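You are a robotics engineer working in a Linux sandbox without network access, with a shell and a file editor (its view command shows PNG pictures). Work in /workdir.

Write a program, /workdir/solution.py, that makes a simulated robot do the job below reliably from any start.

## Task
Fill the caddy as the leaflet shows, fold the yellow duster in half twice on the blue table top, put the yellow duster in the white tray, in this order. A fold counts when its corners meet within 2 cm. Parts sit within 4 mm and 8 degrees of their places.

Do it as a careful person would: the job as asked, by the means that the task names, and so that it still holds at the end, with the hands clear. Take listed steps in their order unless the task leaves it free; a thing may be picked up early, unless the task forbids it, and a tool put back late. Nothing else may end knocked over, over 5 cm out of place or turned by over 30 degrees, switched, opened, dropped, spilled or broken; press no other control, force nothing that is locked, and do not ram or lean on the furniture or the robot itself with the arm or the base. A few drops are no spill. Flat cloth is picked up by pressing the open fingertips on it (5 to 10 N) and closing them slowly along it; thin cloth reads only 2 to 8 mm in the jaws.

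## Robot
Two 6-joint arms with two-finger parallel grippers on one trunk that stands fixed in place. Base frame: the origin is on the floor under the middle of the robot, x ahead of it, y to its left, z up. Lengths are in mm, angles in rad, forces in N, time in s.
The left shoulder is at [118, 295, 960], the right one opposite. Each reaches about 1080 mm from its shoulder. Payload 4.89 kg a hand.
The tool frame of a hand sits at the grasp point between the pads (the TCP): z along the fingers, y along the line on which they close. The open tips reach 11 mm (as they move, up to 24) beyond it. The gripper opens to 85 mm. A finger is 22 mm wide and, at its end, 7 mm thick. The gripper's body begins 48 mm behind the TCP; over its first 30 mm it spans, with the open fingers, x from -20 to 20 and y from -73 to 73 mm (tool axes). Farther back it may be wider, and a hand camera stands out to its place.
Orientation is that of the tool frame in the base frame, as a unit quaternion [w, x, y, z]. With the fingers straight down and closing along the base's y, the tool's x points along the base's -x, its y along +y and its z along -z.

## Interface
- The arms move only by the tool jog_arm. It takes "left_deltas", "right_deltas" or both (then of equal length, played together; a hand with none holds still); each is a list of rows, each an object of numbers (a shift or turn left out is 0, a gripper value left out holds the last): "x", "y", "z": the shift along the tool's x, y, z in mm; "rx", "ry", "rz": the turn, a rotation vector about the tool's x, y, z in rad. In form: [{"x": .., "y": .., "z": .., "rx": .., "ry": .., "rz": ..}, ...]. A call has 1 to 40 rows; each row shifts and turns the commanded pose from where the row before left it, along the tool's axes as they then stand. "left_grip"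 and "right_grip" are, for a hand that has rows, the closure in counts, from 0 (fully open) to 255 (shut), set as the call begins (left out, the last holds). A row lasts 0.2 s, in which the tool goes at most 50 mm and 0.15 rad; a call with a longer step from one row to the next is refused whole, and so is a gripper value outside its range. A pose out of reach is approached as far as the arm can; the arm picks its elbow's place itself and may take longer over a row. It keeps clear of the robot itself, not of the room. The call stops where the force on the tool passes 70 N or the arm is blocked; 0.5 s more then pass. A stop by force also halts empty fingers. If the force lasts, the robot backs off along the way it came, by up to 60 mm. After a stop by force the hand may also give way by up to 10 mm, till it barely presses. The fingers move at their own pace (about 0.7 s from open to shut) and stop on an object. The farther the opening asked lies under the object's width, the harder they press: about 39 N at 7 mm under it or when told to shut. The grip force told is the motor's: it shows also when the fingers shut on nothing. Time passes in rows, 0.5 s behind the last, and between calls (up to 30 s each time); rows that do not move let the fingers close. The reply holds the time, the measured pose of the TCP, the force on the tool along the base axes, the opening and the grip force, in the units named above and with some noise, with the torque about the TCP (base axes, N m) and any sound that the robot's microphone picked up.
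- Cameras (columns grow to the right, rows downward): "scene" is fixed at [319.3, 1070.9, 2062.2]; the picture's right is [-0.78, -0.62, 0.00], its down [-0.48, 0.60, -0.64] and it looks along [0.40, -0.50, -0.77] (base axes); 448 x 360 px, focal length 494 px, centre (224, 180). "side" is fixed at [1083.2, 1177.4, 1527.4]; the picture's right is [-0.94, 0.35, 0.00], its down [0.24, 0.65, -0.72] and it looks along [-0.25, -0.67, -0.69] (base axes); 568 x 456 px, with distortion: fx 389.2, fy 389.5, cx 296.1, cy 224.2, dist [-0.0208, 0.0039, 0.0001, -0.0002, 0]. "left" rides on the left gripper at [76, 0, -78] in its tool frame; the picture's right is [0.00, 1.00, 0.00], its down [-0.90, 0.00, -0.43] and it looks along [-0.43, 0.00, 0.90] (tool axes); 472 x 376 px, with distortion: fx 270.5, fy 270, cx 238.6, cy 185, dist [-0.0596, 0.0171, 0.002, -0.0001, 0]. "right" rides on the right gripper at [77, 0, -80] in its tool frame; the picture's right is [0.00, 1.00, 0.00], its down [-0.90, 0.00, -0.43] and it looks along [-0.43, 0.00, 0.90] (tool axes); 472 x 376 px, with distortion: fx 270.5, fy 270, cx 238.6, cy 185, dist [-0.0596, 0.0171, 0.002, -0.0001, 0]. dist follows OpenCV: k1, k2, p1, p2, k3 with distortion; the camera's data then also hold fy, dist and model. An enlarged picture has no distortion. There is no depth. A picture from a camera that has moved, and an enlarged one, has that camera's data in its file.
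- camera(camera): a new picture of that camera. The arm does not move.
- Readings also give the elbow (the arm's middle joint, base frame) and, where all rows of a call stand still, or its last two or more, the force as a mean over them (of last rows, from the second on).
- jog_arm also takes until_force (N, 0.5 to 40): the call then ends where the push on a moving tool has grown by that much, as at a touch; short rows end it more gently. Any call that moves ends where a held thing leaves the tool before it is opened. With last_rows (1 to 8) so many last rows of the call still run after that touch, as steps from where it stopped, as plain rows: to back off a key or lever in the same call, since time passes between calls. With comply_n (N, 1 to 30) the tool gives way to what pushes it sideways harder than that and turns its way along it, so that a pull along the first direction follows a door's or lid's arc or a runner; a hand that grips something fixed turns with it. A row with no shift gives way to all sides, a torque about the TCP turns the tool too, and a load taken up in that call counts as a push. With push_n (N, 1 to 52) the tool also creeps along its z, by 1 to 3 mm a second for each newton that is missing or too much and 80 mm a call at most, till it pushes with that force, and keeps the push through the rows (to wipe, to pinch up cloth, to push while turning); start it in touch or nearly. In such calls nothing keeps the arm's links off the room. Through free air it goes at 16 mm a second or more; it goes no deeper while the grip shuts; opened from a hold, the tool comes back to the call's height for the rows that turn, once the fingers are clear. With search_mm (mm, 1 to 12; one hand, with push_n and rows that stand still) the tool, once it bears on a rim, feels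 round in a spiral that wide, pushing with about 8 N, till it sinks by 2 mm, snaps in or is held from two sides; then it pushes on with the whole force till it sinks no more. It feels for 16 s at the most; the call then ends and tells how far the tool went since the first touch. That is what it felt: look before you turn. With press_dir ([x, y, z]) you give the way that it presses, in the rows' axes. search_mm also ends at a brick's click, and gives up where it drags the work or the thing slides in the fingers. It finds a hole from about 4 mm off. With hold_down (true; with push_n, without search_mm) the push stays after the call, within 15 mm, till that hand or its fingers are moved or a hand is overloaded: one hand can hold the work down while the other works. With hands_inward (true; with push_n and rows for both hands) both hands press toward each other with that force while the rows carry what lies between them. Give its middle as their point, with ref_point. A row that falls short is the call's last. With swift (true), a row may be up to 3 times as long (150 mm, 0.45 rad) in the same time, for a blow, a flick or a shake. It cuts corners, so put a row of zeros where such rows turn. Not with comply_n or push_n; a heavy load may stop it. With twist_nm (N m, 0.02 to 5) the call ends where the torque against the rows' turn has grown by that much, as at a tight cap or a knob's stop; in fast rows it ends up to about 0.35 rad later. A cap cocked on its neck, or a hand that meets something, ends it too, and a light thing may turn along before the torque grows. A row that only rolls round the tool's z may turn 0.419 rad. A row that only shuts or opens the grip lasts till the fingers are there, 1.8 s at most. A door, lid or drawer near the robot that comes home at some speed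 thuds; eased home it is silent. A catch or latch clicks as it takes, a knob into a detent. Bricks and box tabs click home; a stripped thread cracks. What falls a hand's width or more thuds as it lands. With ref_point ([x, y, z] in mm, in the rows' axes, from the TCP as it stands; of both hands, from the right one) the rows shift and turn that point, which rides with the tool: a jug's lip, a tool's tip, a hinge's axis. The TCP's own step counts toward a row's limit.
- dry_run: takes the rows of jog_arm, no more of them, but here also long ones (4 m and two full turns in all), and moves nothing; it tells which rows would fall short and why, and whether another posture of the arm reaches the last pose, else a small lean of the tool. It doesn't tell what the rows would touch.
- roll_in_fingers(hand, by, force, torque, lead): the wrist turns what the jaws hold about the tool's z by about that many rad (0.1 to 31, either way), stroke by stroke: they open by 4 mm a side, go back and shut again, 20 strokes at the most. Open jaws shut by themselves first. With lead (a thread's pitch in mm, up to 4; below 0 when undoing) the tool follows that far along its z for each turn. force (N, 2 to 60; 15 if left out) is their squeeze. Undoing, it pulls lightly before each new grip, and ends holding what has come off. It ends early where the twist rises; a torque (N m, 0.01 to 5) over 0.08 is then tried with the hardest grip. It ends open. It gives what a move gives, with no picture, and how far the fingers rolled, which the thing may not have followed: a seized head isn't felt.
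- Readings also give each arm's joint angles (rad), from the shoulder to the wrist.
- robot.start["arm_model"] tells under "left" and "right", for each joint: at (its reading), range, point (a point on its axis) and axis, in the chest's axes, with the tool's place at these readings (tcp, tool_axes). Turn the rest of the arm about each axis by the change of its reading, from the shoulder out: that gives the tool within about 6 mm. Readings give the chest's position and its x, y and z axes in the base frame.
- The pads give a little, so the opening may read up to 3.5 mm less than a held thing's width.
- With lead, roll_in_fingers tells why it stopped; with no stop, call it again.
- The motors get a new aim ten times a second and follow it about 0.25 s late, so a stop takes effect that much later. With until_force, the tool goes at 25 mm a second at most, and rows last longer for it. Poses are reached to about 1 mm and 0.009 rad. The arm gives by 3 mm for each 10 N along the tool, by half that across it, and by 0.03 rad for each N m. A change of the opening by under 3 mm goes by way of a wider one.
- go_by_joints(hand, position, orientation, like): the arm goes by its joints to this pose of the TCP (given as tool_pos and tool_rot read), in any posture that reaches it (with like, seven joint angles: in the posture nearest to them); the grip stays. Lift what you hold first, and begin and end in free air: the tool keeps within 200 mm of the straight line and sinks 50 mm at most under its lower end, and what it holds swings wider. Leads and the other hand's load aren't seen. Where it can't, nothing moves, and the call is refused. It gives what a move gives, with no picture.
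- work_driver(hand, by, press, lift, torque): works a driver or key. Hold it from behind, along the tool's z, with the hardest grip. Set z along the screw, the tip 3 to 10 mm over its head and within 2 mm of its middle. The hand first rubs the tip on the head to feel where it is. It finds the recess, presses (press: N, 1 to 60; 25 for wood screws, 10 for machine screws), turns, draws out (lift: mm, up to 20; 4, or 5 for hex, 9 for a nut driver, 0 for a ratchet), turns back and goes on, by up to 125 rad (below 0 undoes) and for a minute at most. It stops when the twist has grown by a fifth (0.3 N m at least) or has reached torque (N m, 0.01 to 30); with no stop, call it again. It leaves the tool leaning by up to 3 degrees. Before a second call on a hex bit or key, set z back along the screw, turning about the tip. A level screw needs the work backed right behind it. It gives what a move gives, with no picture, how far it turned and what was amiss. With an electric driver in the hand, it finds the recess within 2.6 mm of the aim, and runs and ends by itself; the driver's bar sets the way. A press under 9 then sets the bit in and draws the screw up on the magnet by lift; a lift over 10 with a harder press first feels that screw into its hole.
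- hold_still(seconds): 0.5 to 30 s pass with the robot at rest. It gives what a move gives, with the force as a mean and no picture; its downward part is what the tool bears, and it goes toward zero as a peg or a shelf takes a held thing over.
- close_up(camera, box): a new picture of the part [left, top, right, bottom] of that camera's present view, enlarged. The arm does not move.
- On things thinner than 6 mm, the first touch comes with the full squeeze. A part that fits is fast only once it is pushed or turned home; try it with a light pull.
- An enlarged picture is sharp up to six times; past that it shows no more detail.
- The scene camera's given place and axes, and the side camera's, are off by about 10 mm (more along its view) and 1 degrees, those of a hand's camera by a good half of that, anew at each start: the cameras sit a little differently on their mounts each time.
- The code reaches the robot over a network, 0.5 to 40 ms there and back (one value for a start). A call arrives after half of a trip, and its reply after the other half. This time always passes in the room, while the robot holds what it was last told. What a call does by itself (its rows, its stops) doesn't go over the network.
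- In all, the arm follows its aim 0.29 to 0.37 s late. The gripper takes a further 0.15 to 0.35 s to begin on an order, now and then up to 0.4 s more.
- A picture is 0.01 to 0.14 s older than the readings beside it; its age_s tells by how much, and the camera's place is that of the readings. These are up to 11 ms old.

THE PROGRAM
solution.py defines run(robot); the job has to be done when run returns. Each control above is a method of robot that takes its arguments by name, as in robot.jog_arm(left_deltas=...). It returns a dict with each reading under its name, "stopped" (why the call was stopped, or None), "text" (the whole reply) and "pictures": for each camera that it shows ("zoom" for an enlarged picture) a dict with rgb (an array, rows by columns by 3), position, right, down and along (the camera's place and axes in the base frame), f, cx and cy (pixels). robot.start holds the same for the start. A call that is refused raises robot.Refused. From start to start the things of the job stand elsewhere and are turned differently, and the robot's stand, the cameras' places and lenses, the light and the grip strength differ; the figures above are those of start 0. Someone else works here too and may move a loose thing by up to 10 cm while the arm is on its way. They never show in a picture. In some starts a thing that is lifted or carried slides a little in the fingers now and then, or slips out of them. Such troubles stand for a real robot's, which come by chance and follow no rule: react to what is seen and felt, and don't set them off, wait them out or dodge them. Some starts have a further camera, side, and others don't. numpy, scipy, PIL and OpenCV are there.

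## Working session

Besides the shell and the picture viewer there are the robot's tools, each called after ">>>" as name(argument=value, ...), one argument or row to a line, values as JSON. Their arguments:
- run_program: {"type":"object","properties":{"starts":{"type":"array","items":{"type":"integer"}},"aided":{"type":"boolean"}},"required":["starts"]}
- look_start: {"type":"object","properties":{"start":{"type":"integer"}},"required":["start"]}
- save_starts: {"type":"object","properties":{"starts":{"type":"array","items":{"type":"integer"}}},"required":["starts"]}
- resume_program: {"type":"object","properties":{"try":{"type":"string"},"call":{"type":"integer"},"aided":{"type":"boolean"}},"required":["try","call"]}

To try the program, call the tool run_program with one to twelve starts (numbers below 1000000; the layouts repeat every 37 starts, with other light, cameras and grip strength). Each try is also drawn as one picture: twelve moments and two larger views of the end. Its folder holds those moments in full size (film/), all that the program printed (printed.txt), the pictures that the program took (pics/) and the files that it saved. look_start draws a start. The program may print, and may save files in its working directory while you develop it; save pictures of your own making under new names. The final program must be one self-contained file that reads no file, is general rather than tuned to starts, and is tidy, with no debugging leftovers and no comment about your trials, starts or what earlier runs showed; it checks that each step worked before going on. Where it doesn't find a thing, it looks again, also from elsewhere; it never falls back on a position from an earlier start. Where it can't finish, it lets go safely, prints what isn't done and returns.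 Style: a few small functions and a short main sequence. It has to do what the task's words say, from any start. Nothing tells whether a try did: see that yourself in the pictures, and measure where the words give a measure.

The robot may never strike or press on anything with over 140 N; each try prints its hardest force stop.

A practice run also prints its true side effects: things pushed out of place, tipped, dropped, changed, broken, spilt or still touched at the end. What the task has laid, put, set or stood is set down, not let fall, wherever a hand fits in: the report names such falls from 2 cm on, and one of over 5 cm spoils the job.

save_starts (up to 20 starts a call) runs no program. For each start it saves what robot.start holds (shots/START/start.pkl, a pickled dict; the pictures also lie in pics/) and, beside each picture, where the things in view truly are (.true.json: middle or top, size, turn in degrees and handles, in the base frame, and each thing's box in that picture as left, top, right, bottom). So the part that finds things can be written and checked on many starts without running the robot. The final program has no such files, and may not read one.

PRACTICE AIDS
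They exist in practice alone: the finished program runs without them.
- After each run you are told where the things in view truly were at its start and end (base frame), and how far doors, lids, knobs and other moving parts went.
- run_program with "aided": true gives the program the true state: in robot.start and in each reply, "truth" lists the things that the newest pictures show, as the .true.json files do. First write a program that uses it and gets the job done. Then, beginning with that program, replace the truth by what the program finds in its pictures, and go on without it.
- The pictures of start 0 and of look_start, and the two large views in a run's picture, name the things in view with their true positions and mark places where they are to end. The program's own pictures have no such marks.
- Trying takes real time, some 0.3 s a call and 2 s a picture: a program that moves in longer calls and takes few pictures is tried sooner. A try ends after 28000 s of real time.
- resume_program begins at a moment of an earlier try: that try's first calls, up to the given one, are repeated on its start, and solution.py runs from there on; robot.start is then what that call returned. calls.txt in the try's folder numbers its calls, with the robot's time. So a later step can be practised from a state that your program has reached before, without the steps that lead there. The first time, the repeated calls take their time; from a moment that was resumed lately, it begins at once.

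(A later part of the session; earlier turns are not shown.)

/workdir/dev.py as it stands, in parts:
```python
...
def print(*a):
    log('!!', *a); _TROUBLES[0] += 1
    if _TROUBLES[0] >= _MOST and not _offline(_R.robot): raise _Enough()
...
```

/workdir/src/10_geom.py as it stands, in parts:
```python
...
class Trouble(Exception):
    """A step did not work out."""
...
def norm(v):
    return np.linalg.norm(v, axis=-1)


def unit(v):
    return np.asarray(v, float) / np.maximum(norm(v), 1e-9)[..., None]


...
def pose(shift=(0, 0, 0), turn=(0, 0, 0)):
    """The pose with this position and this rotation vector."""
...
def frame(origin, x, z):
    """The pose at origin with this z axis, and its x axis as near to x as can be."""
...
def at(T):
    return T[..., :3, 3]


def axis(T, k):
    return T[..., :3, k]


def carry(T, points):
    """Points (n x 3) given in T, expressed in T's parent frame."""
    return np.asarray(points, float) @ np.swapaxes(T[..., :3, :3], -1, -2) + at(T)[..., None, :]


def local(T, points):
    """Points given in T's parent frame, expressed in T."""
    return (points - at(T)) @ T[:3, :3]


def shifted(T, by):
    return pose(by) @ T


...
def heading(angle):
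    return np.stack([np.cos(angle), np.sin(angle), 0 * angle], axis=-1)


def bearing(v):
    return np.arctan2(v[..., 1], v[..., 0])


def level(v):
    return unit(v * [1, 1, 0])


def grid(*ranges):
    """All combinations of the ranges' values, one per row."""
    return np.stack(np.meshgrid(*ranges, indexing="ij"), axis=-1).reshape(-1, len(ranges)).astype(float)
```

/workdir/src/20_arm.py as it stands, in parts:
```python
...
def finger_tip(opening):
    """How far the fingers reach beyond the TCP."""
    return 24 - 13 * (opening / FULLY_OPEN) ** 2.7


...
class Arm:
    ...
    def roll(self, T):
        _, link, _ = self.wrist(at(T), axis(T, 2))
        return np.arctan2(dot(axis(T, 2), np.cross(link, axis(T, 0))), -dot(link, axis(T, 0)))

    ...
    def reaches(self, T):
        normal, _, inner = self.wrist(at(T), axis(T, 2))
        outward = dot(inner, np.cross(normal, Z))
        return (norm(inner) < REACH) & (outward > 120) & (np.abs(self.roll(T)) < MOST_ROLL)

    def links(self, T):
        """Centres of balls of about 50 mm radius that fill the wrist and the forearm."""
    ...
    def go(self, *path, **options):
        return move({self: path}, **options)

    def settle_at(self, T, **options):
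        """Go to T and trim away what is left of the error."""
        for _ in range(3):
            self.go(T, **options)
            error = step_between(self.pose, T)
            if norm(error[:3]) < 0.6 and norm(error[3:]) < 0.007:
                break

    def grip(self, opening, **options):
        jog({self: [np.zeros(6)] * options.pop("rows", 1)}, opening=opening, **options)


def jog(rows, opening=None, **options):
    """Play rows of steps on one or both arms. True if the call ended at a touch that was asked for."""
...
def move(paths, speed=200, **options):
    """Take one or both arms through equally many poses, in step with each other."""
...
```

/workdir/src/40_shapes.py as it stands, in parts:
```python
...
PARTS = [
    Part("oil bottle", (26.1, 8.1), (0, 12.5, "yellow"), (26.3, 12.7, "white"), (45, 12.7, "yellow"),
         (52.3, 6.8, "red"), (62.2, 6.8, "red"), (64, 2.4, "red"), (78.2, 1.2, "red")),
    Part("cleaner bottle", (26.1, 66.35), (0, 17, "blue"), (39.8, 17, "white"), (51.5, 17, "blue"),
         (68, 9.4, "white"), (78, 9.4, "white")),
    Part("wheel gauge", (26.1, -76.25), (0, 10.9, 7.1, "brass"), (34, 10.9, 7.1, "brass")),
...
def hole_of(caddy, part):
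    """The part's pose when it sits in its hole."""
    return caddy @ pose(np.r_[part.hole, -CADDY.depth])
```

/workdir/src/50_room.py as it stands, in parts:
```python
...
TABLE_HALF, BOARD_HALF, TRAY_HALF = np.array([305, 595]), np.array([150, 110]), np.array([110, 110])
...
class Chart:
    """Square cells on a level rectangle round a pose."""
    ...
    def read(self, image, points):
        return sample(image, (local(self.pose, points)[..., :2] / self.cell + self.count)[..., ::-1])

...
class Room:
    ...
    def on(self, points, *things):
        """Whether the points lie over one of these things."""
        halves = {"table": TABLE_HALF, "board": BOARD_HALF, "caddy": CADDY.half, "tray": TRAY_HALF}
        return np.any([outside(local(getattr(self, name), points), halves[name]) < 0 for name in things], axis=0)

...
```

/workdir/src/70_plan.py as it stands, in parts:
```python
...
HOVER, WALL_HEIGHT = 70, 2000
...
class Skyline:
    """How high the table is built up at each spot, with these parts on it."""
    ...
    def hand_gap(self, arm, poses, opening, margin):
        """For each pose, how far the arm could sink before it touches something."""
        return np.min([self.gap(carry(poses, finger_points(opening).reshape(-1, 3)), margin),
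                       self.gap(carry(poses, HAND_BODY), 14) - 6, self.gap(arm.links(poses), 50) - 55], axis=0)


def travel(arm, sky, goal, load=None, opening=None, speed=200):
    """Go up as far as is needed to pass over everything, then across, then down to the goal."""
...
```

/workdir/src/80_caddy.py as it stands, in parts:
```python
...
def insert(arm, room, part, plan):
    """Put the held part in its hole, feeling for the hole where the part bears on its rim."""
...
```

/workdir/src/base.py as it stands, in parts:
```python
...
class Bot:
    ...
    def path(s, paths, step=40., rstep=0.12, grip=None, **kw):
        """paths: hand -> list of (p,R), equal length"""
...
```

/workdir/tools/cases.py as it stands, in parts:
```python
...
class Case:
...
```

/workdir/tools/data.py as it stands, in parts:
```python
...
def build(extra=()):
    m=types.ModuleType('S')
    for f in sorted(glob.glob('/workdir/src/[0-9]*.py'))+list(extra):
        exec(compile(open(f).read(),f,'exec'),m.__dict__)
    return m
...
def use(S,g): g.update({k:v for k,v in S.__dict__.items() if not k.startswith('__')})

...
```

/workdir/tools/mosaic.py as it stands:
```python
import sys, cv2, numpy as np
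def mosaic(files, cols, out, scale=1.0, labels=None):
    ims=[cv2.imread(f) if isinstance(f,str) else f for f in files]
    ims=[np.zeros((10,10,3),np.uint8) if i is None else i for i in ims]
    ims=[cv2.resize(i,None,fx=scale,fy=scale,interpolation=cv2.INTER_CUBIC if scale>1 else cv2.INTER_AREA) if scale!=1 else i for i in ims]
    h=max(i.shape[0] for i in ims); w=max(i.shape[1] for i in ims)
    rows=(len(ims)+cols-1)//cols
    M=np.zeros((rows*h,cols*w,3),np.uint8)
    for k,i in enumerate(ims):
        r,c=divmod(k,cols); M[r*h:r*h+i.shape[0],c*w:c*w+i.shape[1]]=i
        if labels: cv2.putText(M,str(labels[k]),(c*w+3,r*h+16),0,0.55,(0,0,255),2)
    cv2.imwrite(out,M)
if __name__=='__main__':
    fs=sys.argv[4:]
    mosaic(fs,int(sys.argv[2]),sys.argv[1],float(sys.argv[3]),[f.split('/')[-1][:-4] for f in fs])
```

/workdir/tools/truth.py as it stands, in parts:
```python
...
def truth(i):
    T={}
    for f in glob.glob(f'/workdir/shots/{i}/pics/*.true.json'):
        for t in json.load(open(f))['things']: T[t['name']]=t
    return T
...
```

View /workdir/view/a.png

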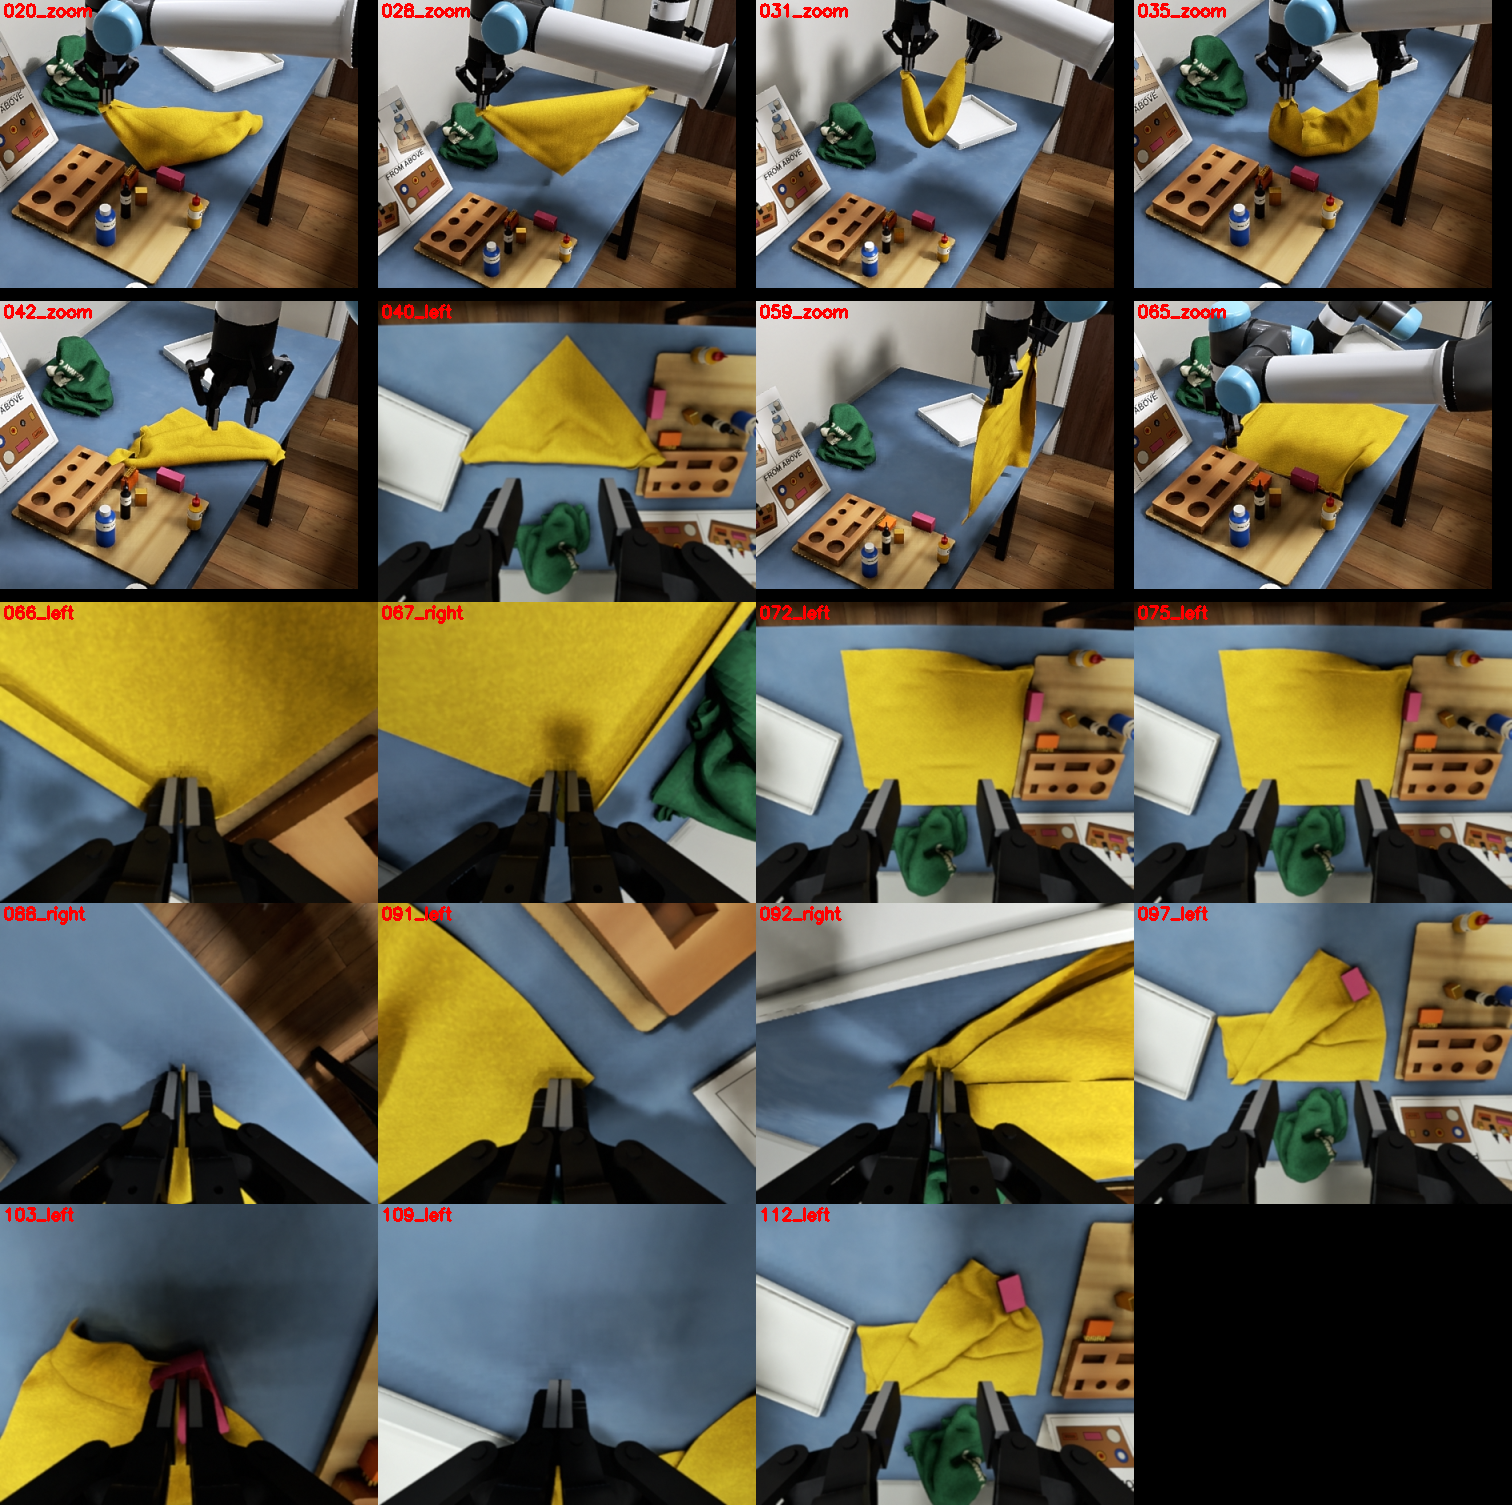

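```bash
cd /workdir
cat tools/truth.py; cat > /tmp/a.py <<'E'
import sys; sys.path.insert(0,'tools')
from truth import *
import numpy as np
for i in range(37):
    T=truth(i); t=T['blue table top']; a=np.radians(t['yaw']+90); R=np.array([[np.cos(a),-np.sin(a)],[np.sin(a),np.cos(a)]])
    L=lambda p:(np.array(p[:2])-t['top'][:2])@R
    tr=T.get('white tray'); b=np.radians(tr['yaw']-t['yaw']); c=L(tr['centre']); ny=c[1]+110*(abs(np.cos(b))+abs(np.sin(b)))
    ps=[L(T[n]['centre']).round().astype(int).tolist() for n in T if n in('cleaner bottle','oil bottle','graphite tube','wheel gauge','grease pot','abrasive block','wheel brush')]
    print(i,[int(v) for v in t['top'][:2]],int(t['yaw']+90),'tray',c.round().astype(int).tolist(),int(ny),len(ps),[p for p in ps if p[1]<180])
E
python3 /tmp/a.py
```

```text
import json,glob,numpy as np
def truth(i):
    T={}
    for f in glob.glob(f'/workdir/shots/{i}/pics/*.true.json'):
        for t in json.load(open(f))['things']: T[t['name']]=t
    return T
def tframe(T):
    t=T['blue table top']; a=np.radians(t['yaw']+90)
    R=np.array([[np.cos(a),-np.sin(a),0],[np.sin(a),np.cos(a),0],[0,0,1]]); o=np.array(t['top'])
    return R,o,t['yaw']+90Traceback (most recent call last):
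  File "/tmp/a.py", line 7, in <module>
    tr=T.get('white tray'); b=np.radians(tr['yaw']-t['yaw']); c=L(tr['centre']); ny=c[1]+110*(abs(np.cos(b))+abs(np.sin(b)))
                                         ~~^^^^^^^
TypeError: 'NoneType' object is not subscriptable
```

```bash
cd /workdir; sed -i "s/tr=T.get('white tray');/tr=T.get('white tray') or dict(yaw=0,centre=t['top']);/" /tmp/a.py; python3 /tmp/a.py
```

```text
0 [930, 200] 0 tray [0, 0] 110 7 [[-50, 46], [-214, 19], [-242, 127]]
1 [729, -516] -45 tray [-148, -404] -284 7 [[-105, 91], [-170, 28]]
2 [693, -551] -45 tray [-127, -414] -291 7 [[-257, 172], [-75, 27]]
3 [880, 150] 0 tray [-65, -334] -186 7 [[-77, 99], [-245, 117]]
4 [693, -551] -45 tray [-114, -432] -293 7 [[-168, 130], [-206, 54]]
5 [764, -481] -45 tray [-143, -412] -265 7 [[-110, 119], [-40, 38], [-257, 53], [-202, 147]]
6 [764, -551] -45 tray [-108, -384] -231 7 [[-57, 95], [-288, 168]]
7 [880, 150] 0 tray [-110, -401] -283 7 [[-65, 53], [-150, 50]]
8 [764, -481] -45 tray [0, 0] 155 7 [[-24, 113], [-292, 28], [-100, 27]]
9 [693, -551] -45 tray [-78, -387] -263 7 [[-204, 120], [-265, 50], [-151, 100]]
10 [880, 250] 0 tray [0, 0] 110 7 [[-137, 61], [-266, 112]]
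11 [729, -516] -45 tray [-103, -365] -218 7 [[-204, 11], [-266, 72], [-158, 168]]
12 [693, -551] -45 tray [-57, -330] -205 7 [[-209, 95], [-134, 122], [-264, 49]]
13 [880, 150] 0 tray [0, 0] 110 7 [[-211, 13], [-273, 78]]
14 [880, 150] 0 tray [-141, -404] -288 7 [[-120, 121], [-262, 124], [-80, 59]]
15 [880, 250] 0 tray [-65, -348] -220 7 [[-269, 131], [-174, 174]]
16 [729, -516] -45 tray [-133, -429] -298 7 [[-168, 13], [-269, 105], [-21, 82]]
17 [729, -516] -45 tray [-146, -374] -253 7 [[-127, 173], [-255, 93]]
18 [693, -551] -45 tray [-51, -417] -268 7 [[-150, 65], [-264, 117]]
19 [880, 150] 0 tray [-111, -419] -303 7 [[-138, 80], [-156, 16], [-278, 157]]
20 [930, 250] 0 tray [-76, -331] -181 7 [[-261, 100], [-182, 162]]
21 [930, 250] 0 tray [0, 0] 110 7 [[-255, 54], [-48, 109], [-188, 59]]
22 [980, 200] 0 tray [0, 0] 110 7 [[-256, 166], [-21, 97]]
23 [930, 200] 0 tray [-109, -351] -207 7 [[-217, 91], [-88, 61], [-276, 5]]
24 [930, 200] 0 tray [-129, -367] -220 7 [[-252, 96], [-55, 45]]
25 [880, 150] 0 tray [0, 0] 110 7 [[-270, 65], [-166, 68], [-156, 167]]
26 [930, 200] 0 tray [-131, -346] -196 7 [[-217, 76], [-262, 96]]
27 [693, -551] -45 tray [0, 0] 155 7 [[-191, 119], [-239, 21]]
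28 [764, -481] -45 tray [-104, -361] -229 7 [[-281, 132], [-130, 129]]
29 [880, 150] 0 tray [-122, -418] -264 7 [[-256, 93], [-191, 93], [-159, 23]]
30 [729, -516] -45 tray [-133, -414] -302 7 [[-291, 139], [-230, 11], [-127, 35]]
31 [880, 150] 0 tray [-131, -331] -196 7 [[-260, 2], [-231, 79], [-63, 21]]
32 [880, 150] 0 tray [-128, -348] -194 7 [[-115, 4], [-287, 105]]
33 [880, 150] 0 tray [-75, -416] -268 7 [[-237, 120], [-145, 7], [-187, 143], [-257, 72]]
34 [880, 150] 0 tray [0, 0] 110 7 [[-78, 43], [-142, 99], [-204, 83]]
35 [930, 200] 0 tray [0, 0] 110 7 [[-141, 26], [-16, 107], [-236, 125]]
36 [880, 150] 0 tray [-96, -400] -277 7 [[-289, 179], [-14, 58], [-275, 97], [-208, 29]]
```

```bash
cd /workdir; cat > src/85_hands.py <<'E'
# ---------------------------------------------------------------- hands on cloth
# A step of a hand is x, y, z of its fingertips and the bearing of the ridge that they pinch.

PINCH_OPENING = 40
LEANS = np.radians(np.arange(-60, 61, 7.5))


def wrapped(angle):
    return (angle + np.pi) % (2 * np.pi) - np.pi


def hand_options(arm, sky, step, pinching):
    """The best poses of the hand for a step, and their costs. To pinch, both fingertips must be level."""
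    lean, tilt, swing = (grid(LEANS[3:-3], [0], LEANS[2:-2:3]) if pinching else grid(LEANS, LEANS[::2], [0])).T
    ridge = heading(step[3] + swing)
    fingers = np.tan(lean)[:, None] * ridge + np.tan(tilt)[:, None] * np.cross(Z, ridge) - Z
    poses = frame(step[:3] + np.outer(11 * np.abs(np.sin(lean)), Z), ridge, fingers) @ pose(-finger_tip(0) * Z)
    costs = lean ** 2 + tilt ** 2 + 0.6 * swing ** 2
    best = np.flatnonzero(arm.reaches(poses))
    best = best[np.argsort(costs[best])][:50]
    best = best[sky.hand_gap(arm, poses[best], PINCH_OPENING, 3) > -12]
    return poses[best], costs[best]


def arm_balls(arm, poses):
    return np.concatenate([carry(poses, [(0, 0, -45), (0, 0, -105), (50, 0, -100), (0, 0, -170)]), arm.links(poses)], axis=-2)


def stance(arms, sky, steps, pinching):
    """Poses for a step of one or both hands that lean little and keep the arms apart; None if there are none."""
    options = [hand_options(arm, sky, step, pinching) for arm, step in zip(arms, steps)]
    if not all(len(costs) for _, costs in options):
        return None
    if len(arms) == 1:
        return [options[0][0][0]]
    (first, first_costs), (second, second_costs) = options
    gaps = norm(arm_balls(arms[0], first)[:, None, :, None] - arm_balls(arms[1], second)[:, None]).min(axis=(2, 3))
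    costs = first_costs[:, None] + second_costs + (np.maximum(175 - gaps, 0) / 45) ** 2
    i, j = np.unravel_index(costs.argmin(), costs.shape)
    return [first[i], second[j]] if gaps[i, j] > 125 else None


def hand_paths(arms, sky, steps, pinching=True):
    """Each hand's poses for these steps (steps x hands x 4), the first a pinch or else a hold; None if one fails."""
    steps = np.array(steps, float)
    for k, arm in enumerate(arms):
        rolls = np.unwrap(arm.roll(frame(steps[:, k, :3], heading(steps[:, k, 3]), -Z)))
        turned = np.cos((rolls.max() + rolls.min()) / 2) if pinching else axis(arm.pose, 0) @ heading(steps[0, k, 3])
        steps[:, k, 3] += np.pi * (turned < 0)
    poses = []
    for step in steps:
        poses.append(stance(arms, sky, step, pinching and not poses))
        if poses[-1] is None:
            return None
    return dict(zip(arms, np.swapaxes(poses, 0, 1)))


def follow(paths, part=slice(1, None), **options):
    return move({arm: path[part] for arm, path in paths.items()}, **options)


def touch_down(paths, sky, opening):
    """Put the fingertips on the cloth where their paths begin."""
    for arm, path in paths.items():
        travel(arm, sky, shifted(path[0], HOVER * Z), opening=opening, speed=240)
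    for arm, path in paths.items():
        arm.settle_at(shifted(path[0], 40 * Z))
        arm.go(shifted(path[0], -12 * Z), speed=25, until_force=4)


def pinch(paths, sky, force=7):
    touch_down(paths, sky, PINCH_OPENING)
    for arm in paths:
        arm.grip(0, rows=6, push_n=force, press_dir=(-arm.pose[2, :3]).tolist())
    if not all(arm.holds for arm in paths):
        raise Trouble("the fingers did not catch the duster")


def let_loose(arms, opening=PINCH_OPENING):
    """Open the hands and raise them."""
    jog({arm: [np.zeros(6)] for arm in arms}, opening=opening)
    move({arm: [shifted(arm.pose, 40 * Z), shifted(arm.pose, 100 * Z - 25 * level(at(arm.pose) - arm.shoulder))]
          for arm in arms}, speed=120)


def pair(middle, angle, span):
    """The steps of two hands that stand this far apart along a line, with their ridges pointing outward."""
    return np.array([np.r_[middle + span / 2 * heading(np.float64(a)), a] for a in (angle, angle + np.pi)])


def blend(start, end, shares, lifts):
    """Steps of two hands between two pairs of steps, turning about their middle, raised by the lifts."""
    lines = [steps[0, :3] - steps[1, :3] for steps in (start, end)]
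    turn = wrapped(bearing(lines[1]) - bearing(lines[0]))
    twists = turn + wrapped(end[:, 3] - start[:, 3] - turn)
    steps = []
    for t, lift in zip(shares, lifts):
        middle = (1 - t) * start[:, :3].mean(axis=0) + t * end[:, :3].mean(axis=0)
        steps.append(pair(middle + lift * Z, bearing(lines[0]) + t * turn, (1 - t) * norm(lines[0]) + t * norm(lines[1])))
        steps[-1][:, 3] = start[:, 3] + t * twists
    return steps


def strain(arm, points):
    """Grows with the lean that the hand needs to get to the points."""
    return (np.maximum(norm((points - arm.shoulder)[..., :2]) - 880, 0) / 100) ** 2


def lanes(arms, room, length, head, tail, run_up):
    """Good places for a cloth that trails behind the two hands, best first.

    A lane's origin is between the hands at the end of their way, its x axis the way they go, and the first hand is on
    the side of its y axis that is given with it. head and tail are the cloth's half widths.
    """
    chart = room.chart
    tall = room.on(chart.points, "caddy") | room.clutter
    in_the_way = 1 * room.on(chart.points, "board") + 3 * room.on(chart.points, "tray") + 3 * ~room.on(chart.points, "table")
    in_the_way = ndimage.gaussian_filter(in_the_way + 10.0 * tall, 3)
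    along, across = grid(np.linspace(0, 1, 7), np.linspace(-1, 1, 7)).T
    cloth = np.c_[15 - (length + 15) * along, (head + (tail - head) * along) * across, 0 * along]
    spots = Chart(room.table, TABLE_HALF, 12).points.reshape(-1, 3)
    found = []
    for angle in np.radians(np.arange(0, 360, 15)):
        poses = pose(spots, (bearing(axis(room.table, 0)) + angle) * Z)
        cover = chart.read(in_the_way, carry(poses, cloth)).mean(axis=1)
        cover += chart.read(tall, carry(poses, cloth - run_up * X)).mean(axis=1)
        for side in (1, -1):
            costs = 25 * cover + 8 * max(0, side * axis(poses[0], 1) @ unit(arms[1].shoulder - arms[0].shoulder) * 1)
            for arm, y in zip(arms, (side, -side)):
                stops = [(0, y * head, 0), (-length, y * tail, 0), (-length - run_up, y * head, 0)]
                costs = costs + strain(arm, carry(poses, stops)).sum(axis=1)
            found.append((costs.min(), poses[costs.argmin()], side))
    return [(lane, side) for _, lane, side in sorted(found, key=lambda find: find[0])[:8]]


def in_lane(lane, side, span, x, z):
    return pair(carry(lane, [(x, 0, z)])[0], bearing(side * axis(lane, 1)), span)
E
cat > /tmp/a.py <<'E'
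import sys,time; sys.path.insert(0,'tools')
from data import *
from cases import *
S=build(); use(S,globals())
np.set_printoptions(suppress=True,precision=0,linewidth=200)
for n in (117,114,134,139):
    c=Case(S,n); room=c.room; arms=[c.arm,c.helper]; room.duster[:]=False
    for p in PARTS: p.pose=hole_of(room.caddy,p)
    sky=Skyline(room,PARTS); print(n,[local(room.table,a.shoulder) for a in arms])
    for name,L,h,t,span in (('tent',225,230,0,420),('sheet',310,162,162,290),('strip',310,81,81,125)):
        t0=time.time(); ls=lanes(arms,room,L,h,t,70); t1=time.time()
        for lane,side in ls[:3]:
            steps=[in_lane(lane,side,span,x,z) for x,z in ((-L-70,L+15),(-L,L-25),(-L/2,L/2),(0,12))]
            P=hand_paths(arms,sky,steps,False)
            print(' ',name,'main',local(room.table,steps[-1][0,:3])[:2],'helper',local(room.table,steps[-1][1,:3])[:2],'tail',local(room.table,carry(lane,[(-L,0,0)])[0])[:2],P and [np.degrees(np.arccos(-P[a][:,2,2].clip(-1,1))) for a in arms])
    print(t1-t0,time.time()-t1)
E
python3 /tmp/a.py
```

```text
117 [array([-585., -408.,  220.]), array([-1179.,   186.,   220.])]
  tent main [  28. -136.] helper [-268.  160.] tail [-279. -147.] [array([0., 0., 0., 0.]), array([0., 0., 0., 0.])]
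  tent main [28. 76.] helper [-268. -220.] tail [-279.   87.] [array([0., 0., 0., 0.]), array([ 0., 15., 15., 26.])]
  tent main [  21. -242.] helper [-189.  122.] tail [-279. -173.] [array([0., 0., 0., 0.]), array([ 0.,  0.,  7., 21.])]
  sheet main [  25. -216.] helper [-265. -216.] tail [-120.   94.] [array([7., 0., 0., 0.]), array([23., 15., 15., 26.])]
  sheet main [ 25. 120.] helper [-265.  120.] tail [-120. -190.] [array([0., 0., 0., 0.]), array([45., 32., 15.,  7.])]
  sheet main [56. 58.] helper [-224.  134.] tail [-164. -203.] [array([ 0.,  0.,  0., 15.]), array([30., 23., 15., 15.])]
  strip main [-130. -180.] helper [-255. -180.] tail [-192.  130.] [array([26., 23., 23., 23.]), array([23., 23., 23., 23.])]
  strip main [-72.  92.] helper [-192.  124.] tail [-212. -191.] [array([15., 23., 23., 23.]), array([38., 30., 23., 23.])]
  strip main [-142.  120.] helper [-267.  120.] tail [-204. -190.] [array([15., 23., 23., 23.]), array([39., 32., 23., 23.])]
1.056382656097412 0.4134683609008789
114 [array([-803.,  284.,  220.]), array([-820., -555.,  220.])]
  tent main [ 52. 100.] helper [-244. -196.] tail [-255.  111.] [array([0., 0., 0., 0.]), array([0., 0., 0., 0.])]
  tent main [ 33. 122.] helper [-177. -242.] tail [-267.   53.] [array([0., 0., 0., 0.]), array([0., 0., 0., 0.])]
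  tent main [-252.  126.] helper [-252. -294.] tail [-27. -84.] [array([0., 0., 0., 0.]), array([15.,  0.,  0.,  0.])]
  sheet main [ 36. 121.] helper [  36. -169.] tail [-274.  -24.] [array([0., 0., 0., 0.]), array([ 0.,  0.,  0., 15.])]
  sheet main [  25. -180.] helper [-265. -180.] tail [-120.  130.] [array([ 7.,  0.,  0., 17.]), array([26., 15.,  0.,  0.])]
  sheet main [ 25. 120.] helper [-265.  120.] tail [-120. -190.] [array([35., 26.,  0.,  0.]), array([ 0., 15.,  0.,  7.])]
  strip main [ 55. -66.] helper [  -7. -174.] tail [-244.   35.] [array([23., 23., 23., 21.]), array([23., 23., 23., 30.])]
  strip main [ 44. -76.] helper [ -44. -164.] tail [-219.   99.] [array([23., 23., 23., 35.]), array([23., 23., 23., 21.])]
  strip main [-129.  132.] helper [-254.  132.] tail [-192. -178.] [array([32., 21., 23., 23.]), array([26., 30., 23., 23.])]
1.0127182006835938 0.47826170921325684
134 [array([-866.,  224.,  221.]), array([-866., -616.,  221.])]
  tent main [28. 64.] helper [-268. -232.] tail [-279.   75.] [array([0., 0., 0., 0.]), array([0., 0., 0., 0.])]
  tent main [-114.  167.] helper [  -6. -239.] tail [-277.  -94.] [array([0., 0., 0., 0.]), array([ 0.,  0.,  0., 15.])]
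  tent main [-189.  134.] helper [  21. -230.] tail [-279. -160.] [array([0., 0., 0., 0.]), array([ 0.,  0.,  0., 15.])]
  sheet main [ 24. 109.] helper [  24. -181.] tail [-286.  -36.] [array([0., 0., 0., 0.]), array([ 0.,  0.,  0., 21.])]
  sheet main [ 25. 120.] helper [-265.  120.] tail [-120. -190.] [array([44., 35., 17.,  0.]), array([15.,  0.,  0., 15.])]
  sheet main [  25. -204.] helper [-265. -204.] tail [-120.  106.] [array([15., 15., 17., 21.]), array([35., 21.,  0.,  7.])]
  strip main [-130.  120.] helper [-255.  120.] tail [-192. -190.] [array([46., 32., 26., 23.]), array([21., 26., 23., 23.])]
  strip main [ 32. -88.] helper [ -56. -176.] tail [-231.   87.] [array([23., 23., 23., 35.]), array([23., 23., 23., 21.])]
  strip main [  -6. -125.] helper [-114. -187.] tail [-215.  112.] [array([23., 23., 26., 35.]), array([26., 23., 23., 21.])]
1.1288297176361084 0.49835824966430664
139 [array([-536., -458.,  220.]), array([-1129.,   137.,   220.])]
  tent main [  40. -184.] helper [-256.  112.] tail [-267. -195.] [array([0., 0., 0., 0.]), array([0., 0., 0., 0.])]
  tent main [ 40. 100.] helper [-256. -196.] tail [-267.  111.] [array([0., 0., 0., 0.]), array([ 0.,  0., 15., 15.])]
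  tent main [  21. -242.] helper [-189.  122.] tail [-279. -173.] [array([0., 0., 0., 0.]), array([ 0.,  0.,  0., 15.])]
  sheet main [ 25. 108.] helper [-265.  108.] tail [-120. -202.] [array([0., 0., 0., 0.]), array([26., 21.,  0.,  0.])]
  sheet main [  25. -216.] helper [-265. -216.] tail [-120.   94.] [array([7., 0., 0., 0.]), array([7., 7., 0., 7.])]
  sheet main [56. 58.] helper [-224.  134.] tail [-164. -203.] [array([0., 0., 0., 7.]), array([15.,  7.,  0.,  0.])]
  strip main [-130. -192.] helper [-255. -192.] tail [-192.  118.] [array([26., 23., 23., 23.]), array([23., 23., 23., 23.])]
  strip main [-72.  92.] helper [-192.  124.] tail [-212. -191.] [array([23., 23., 23., 23.]), array([23., 23., 23., 23.])]
  strip main [-129.  108.] helper [-255.  108.] tail [-192. -202.] [array([23., 23., 23., 23.]), array([32., 23., 23., 23.])]
0.9784064292907715 0.4821174144744873
```

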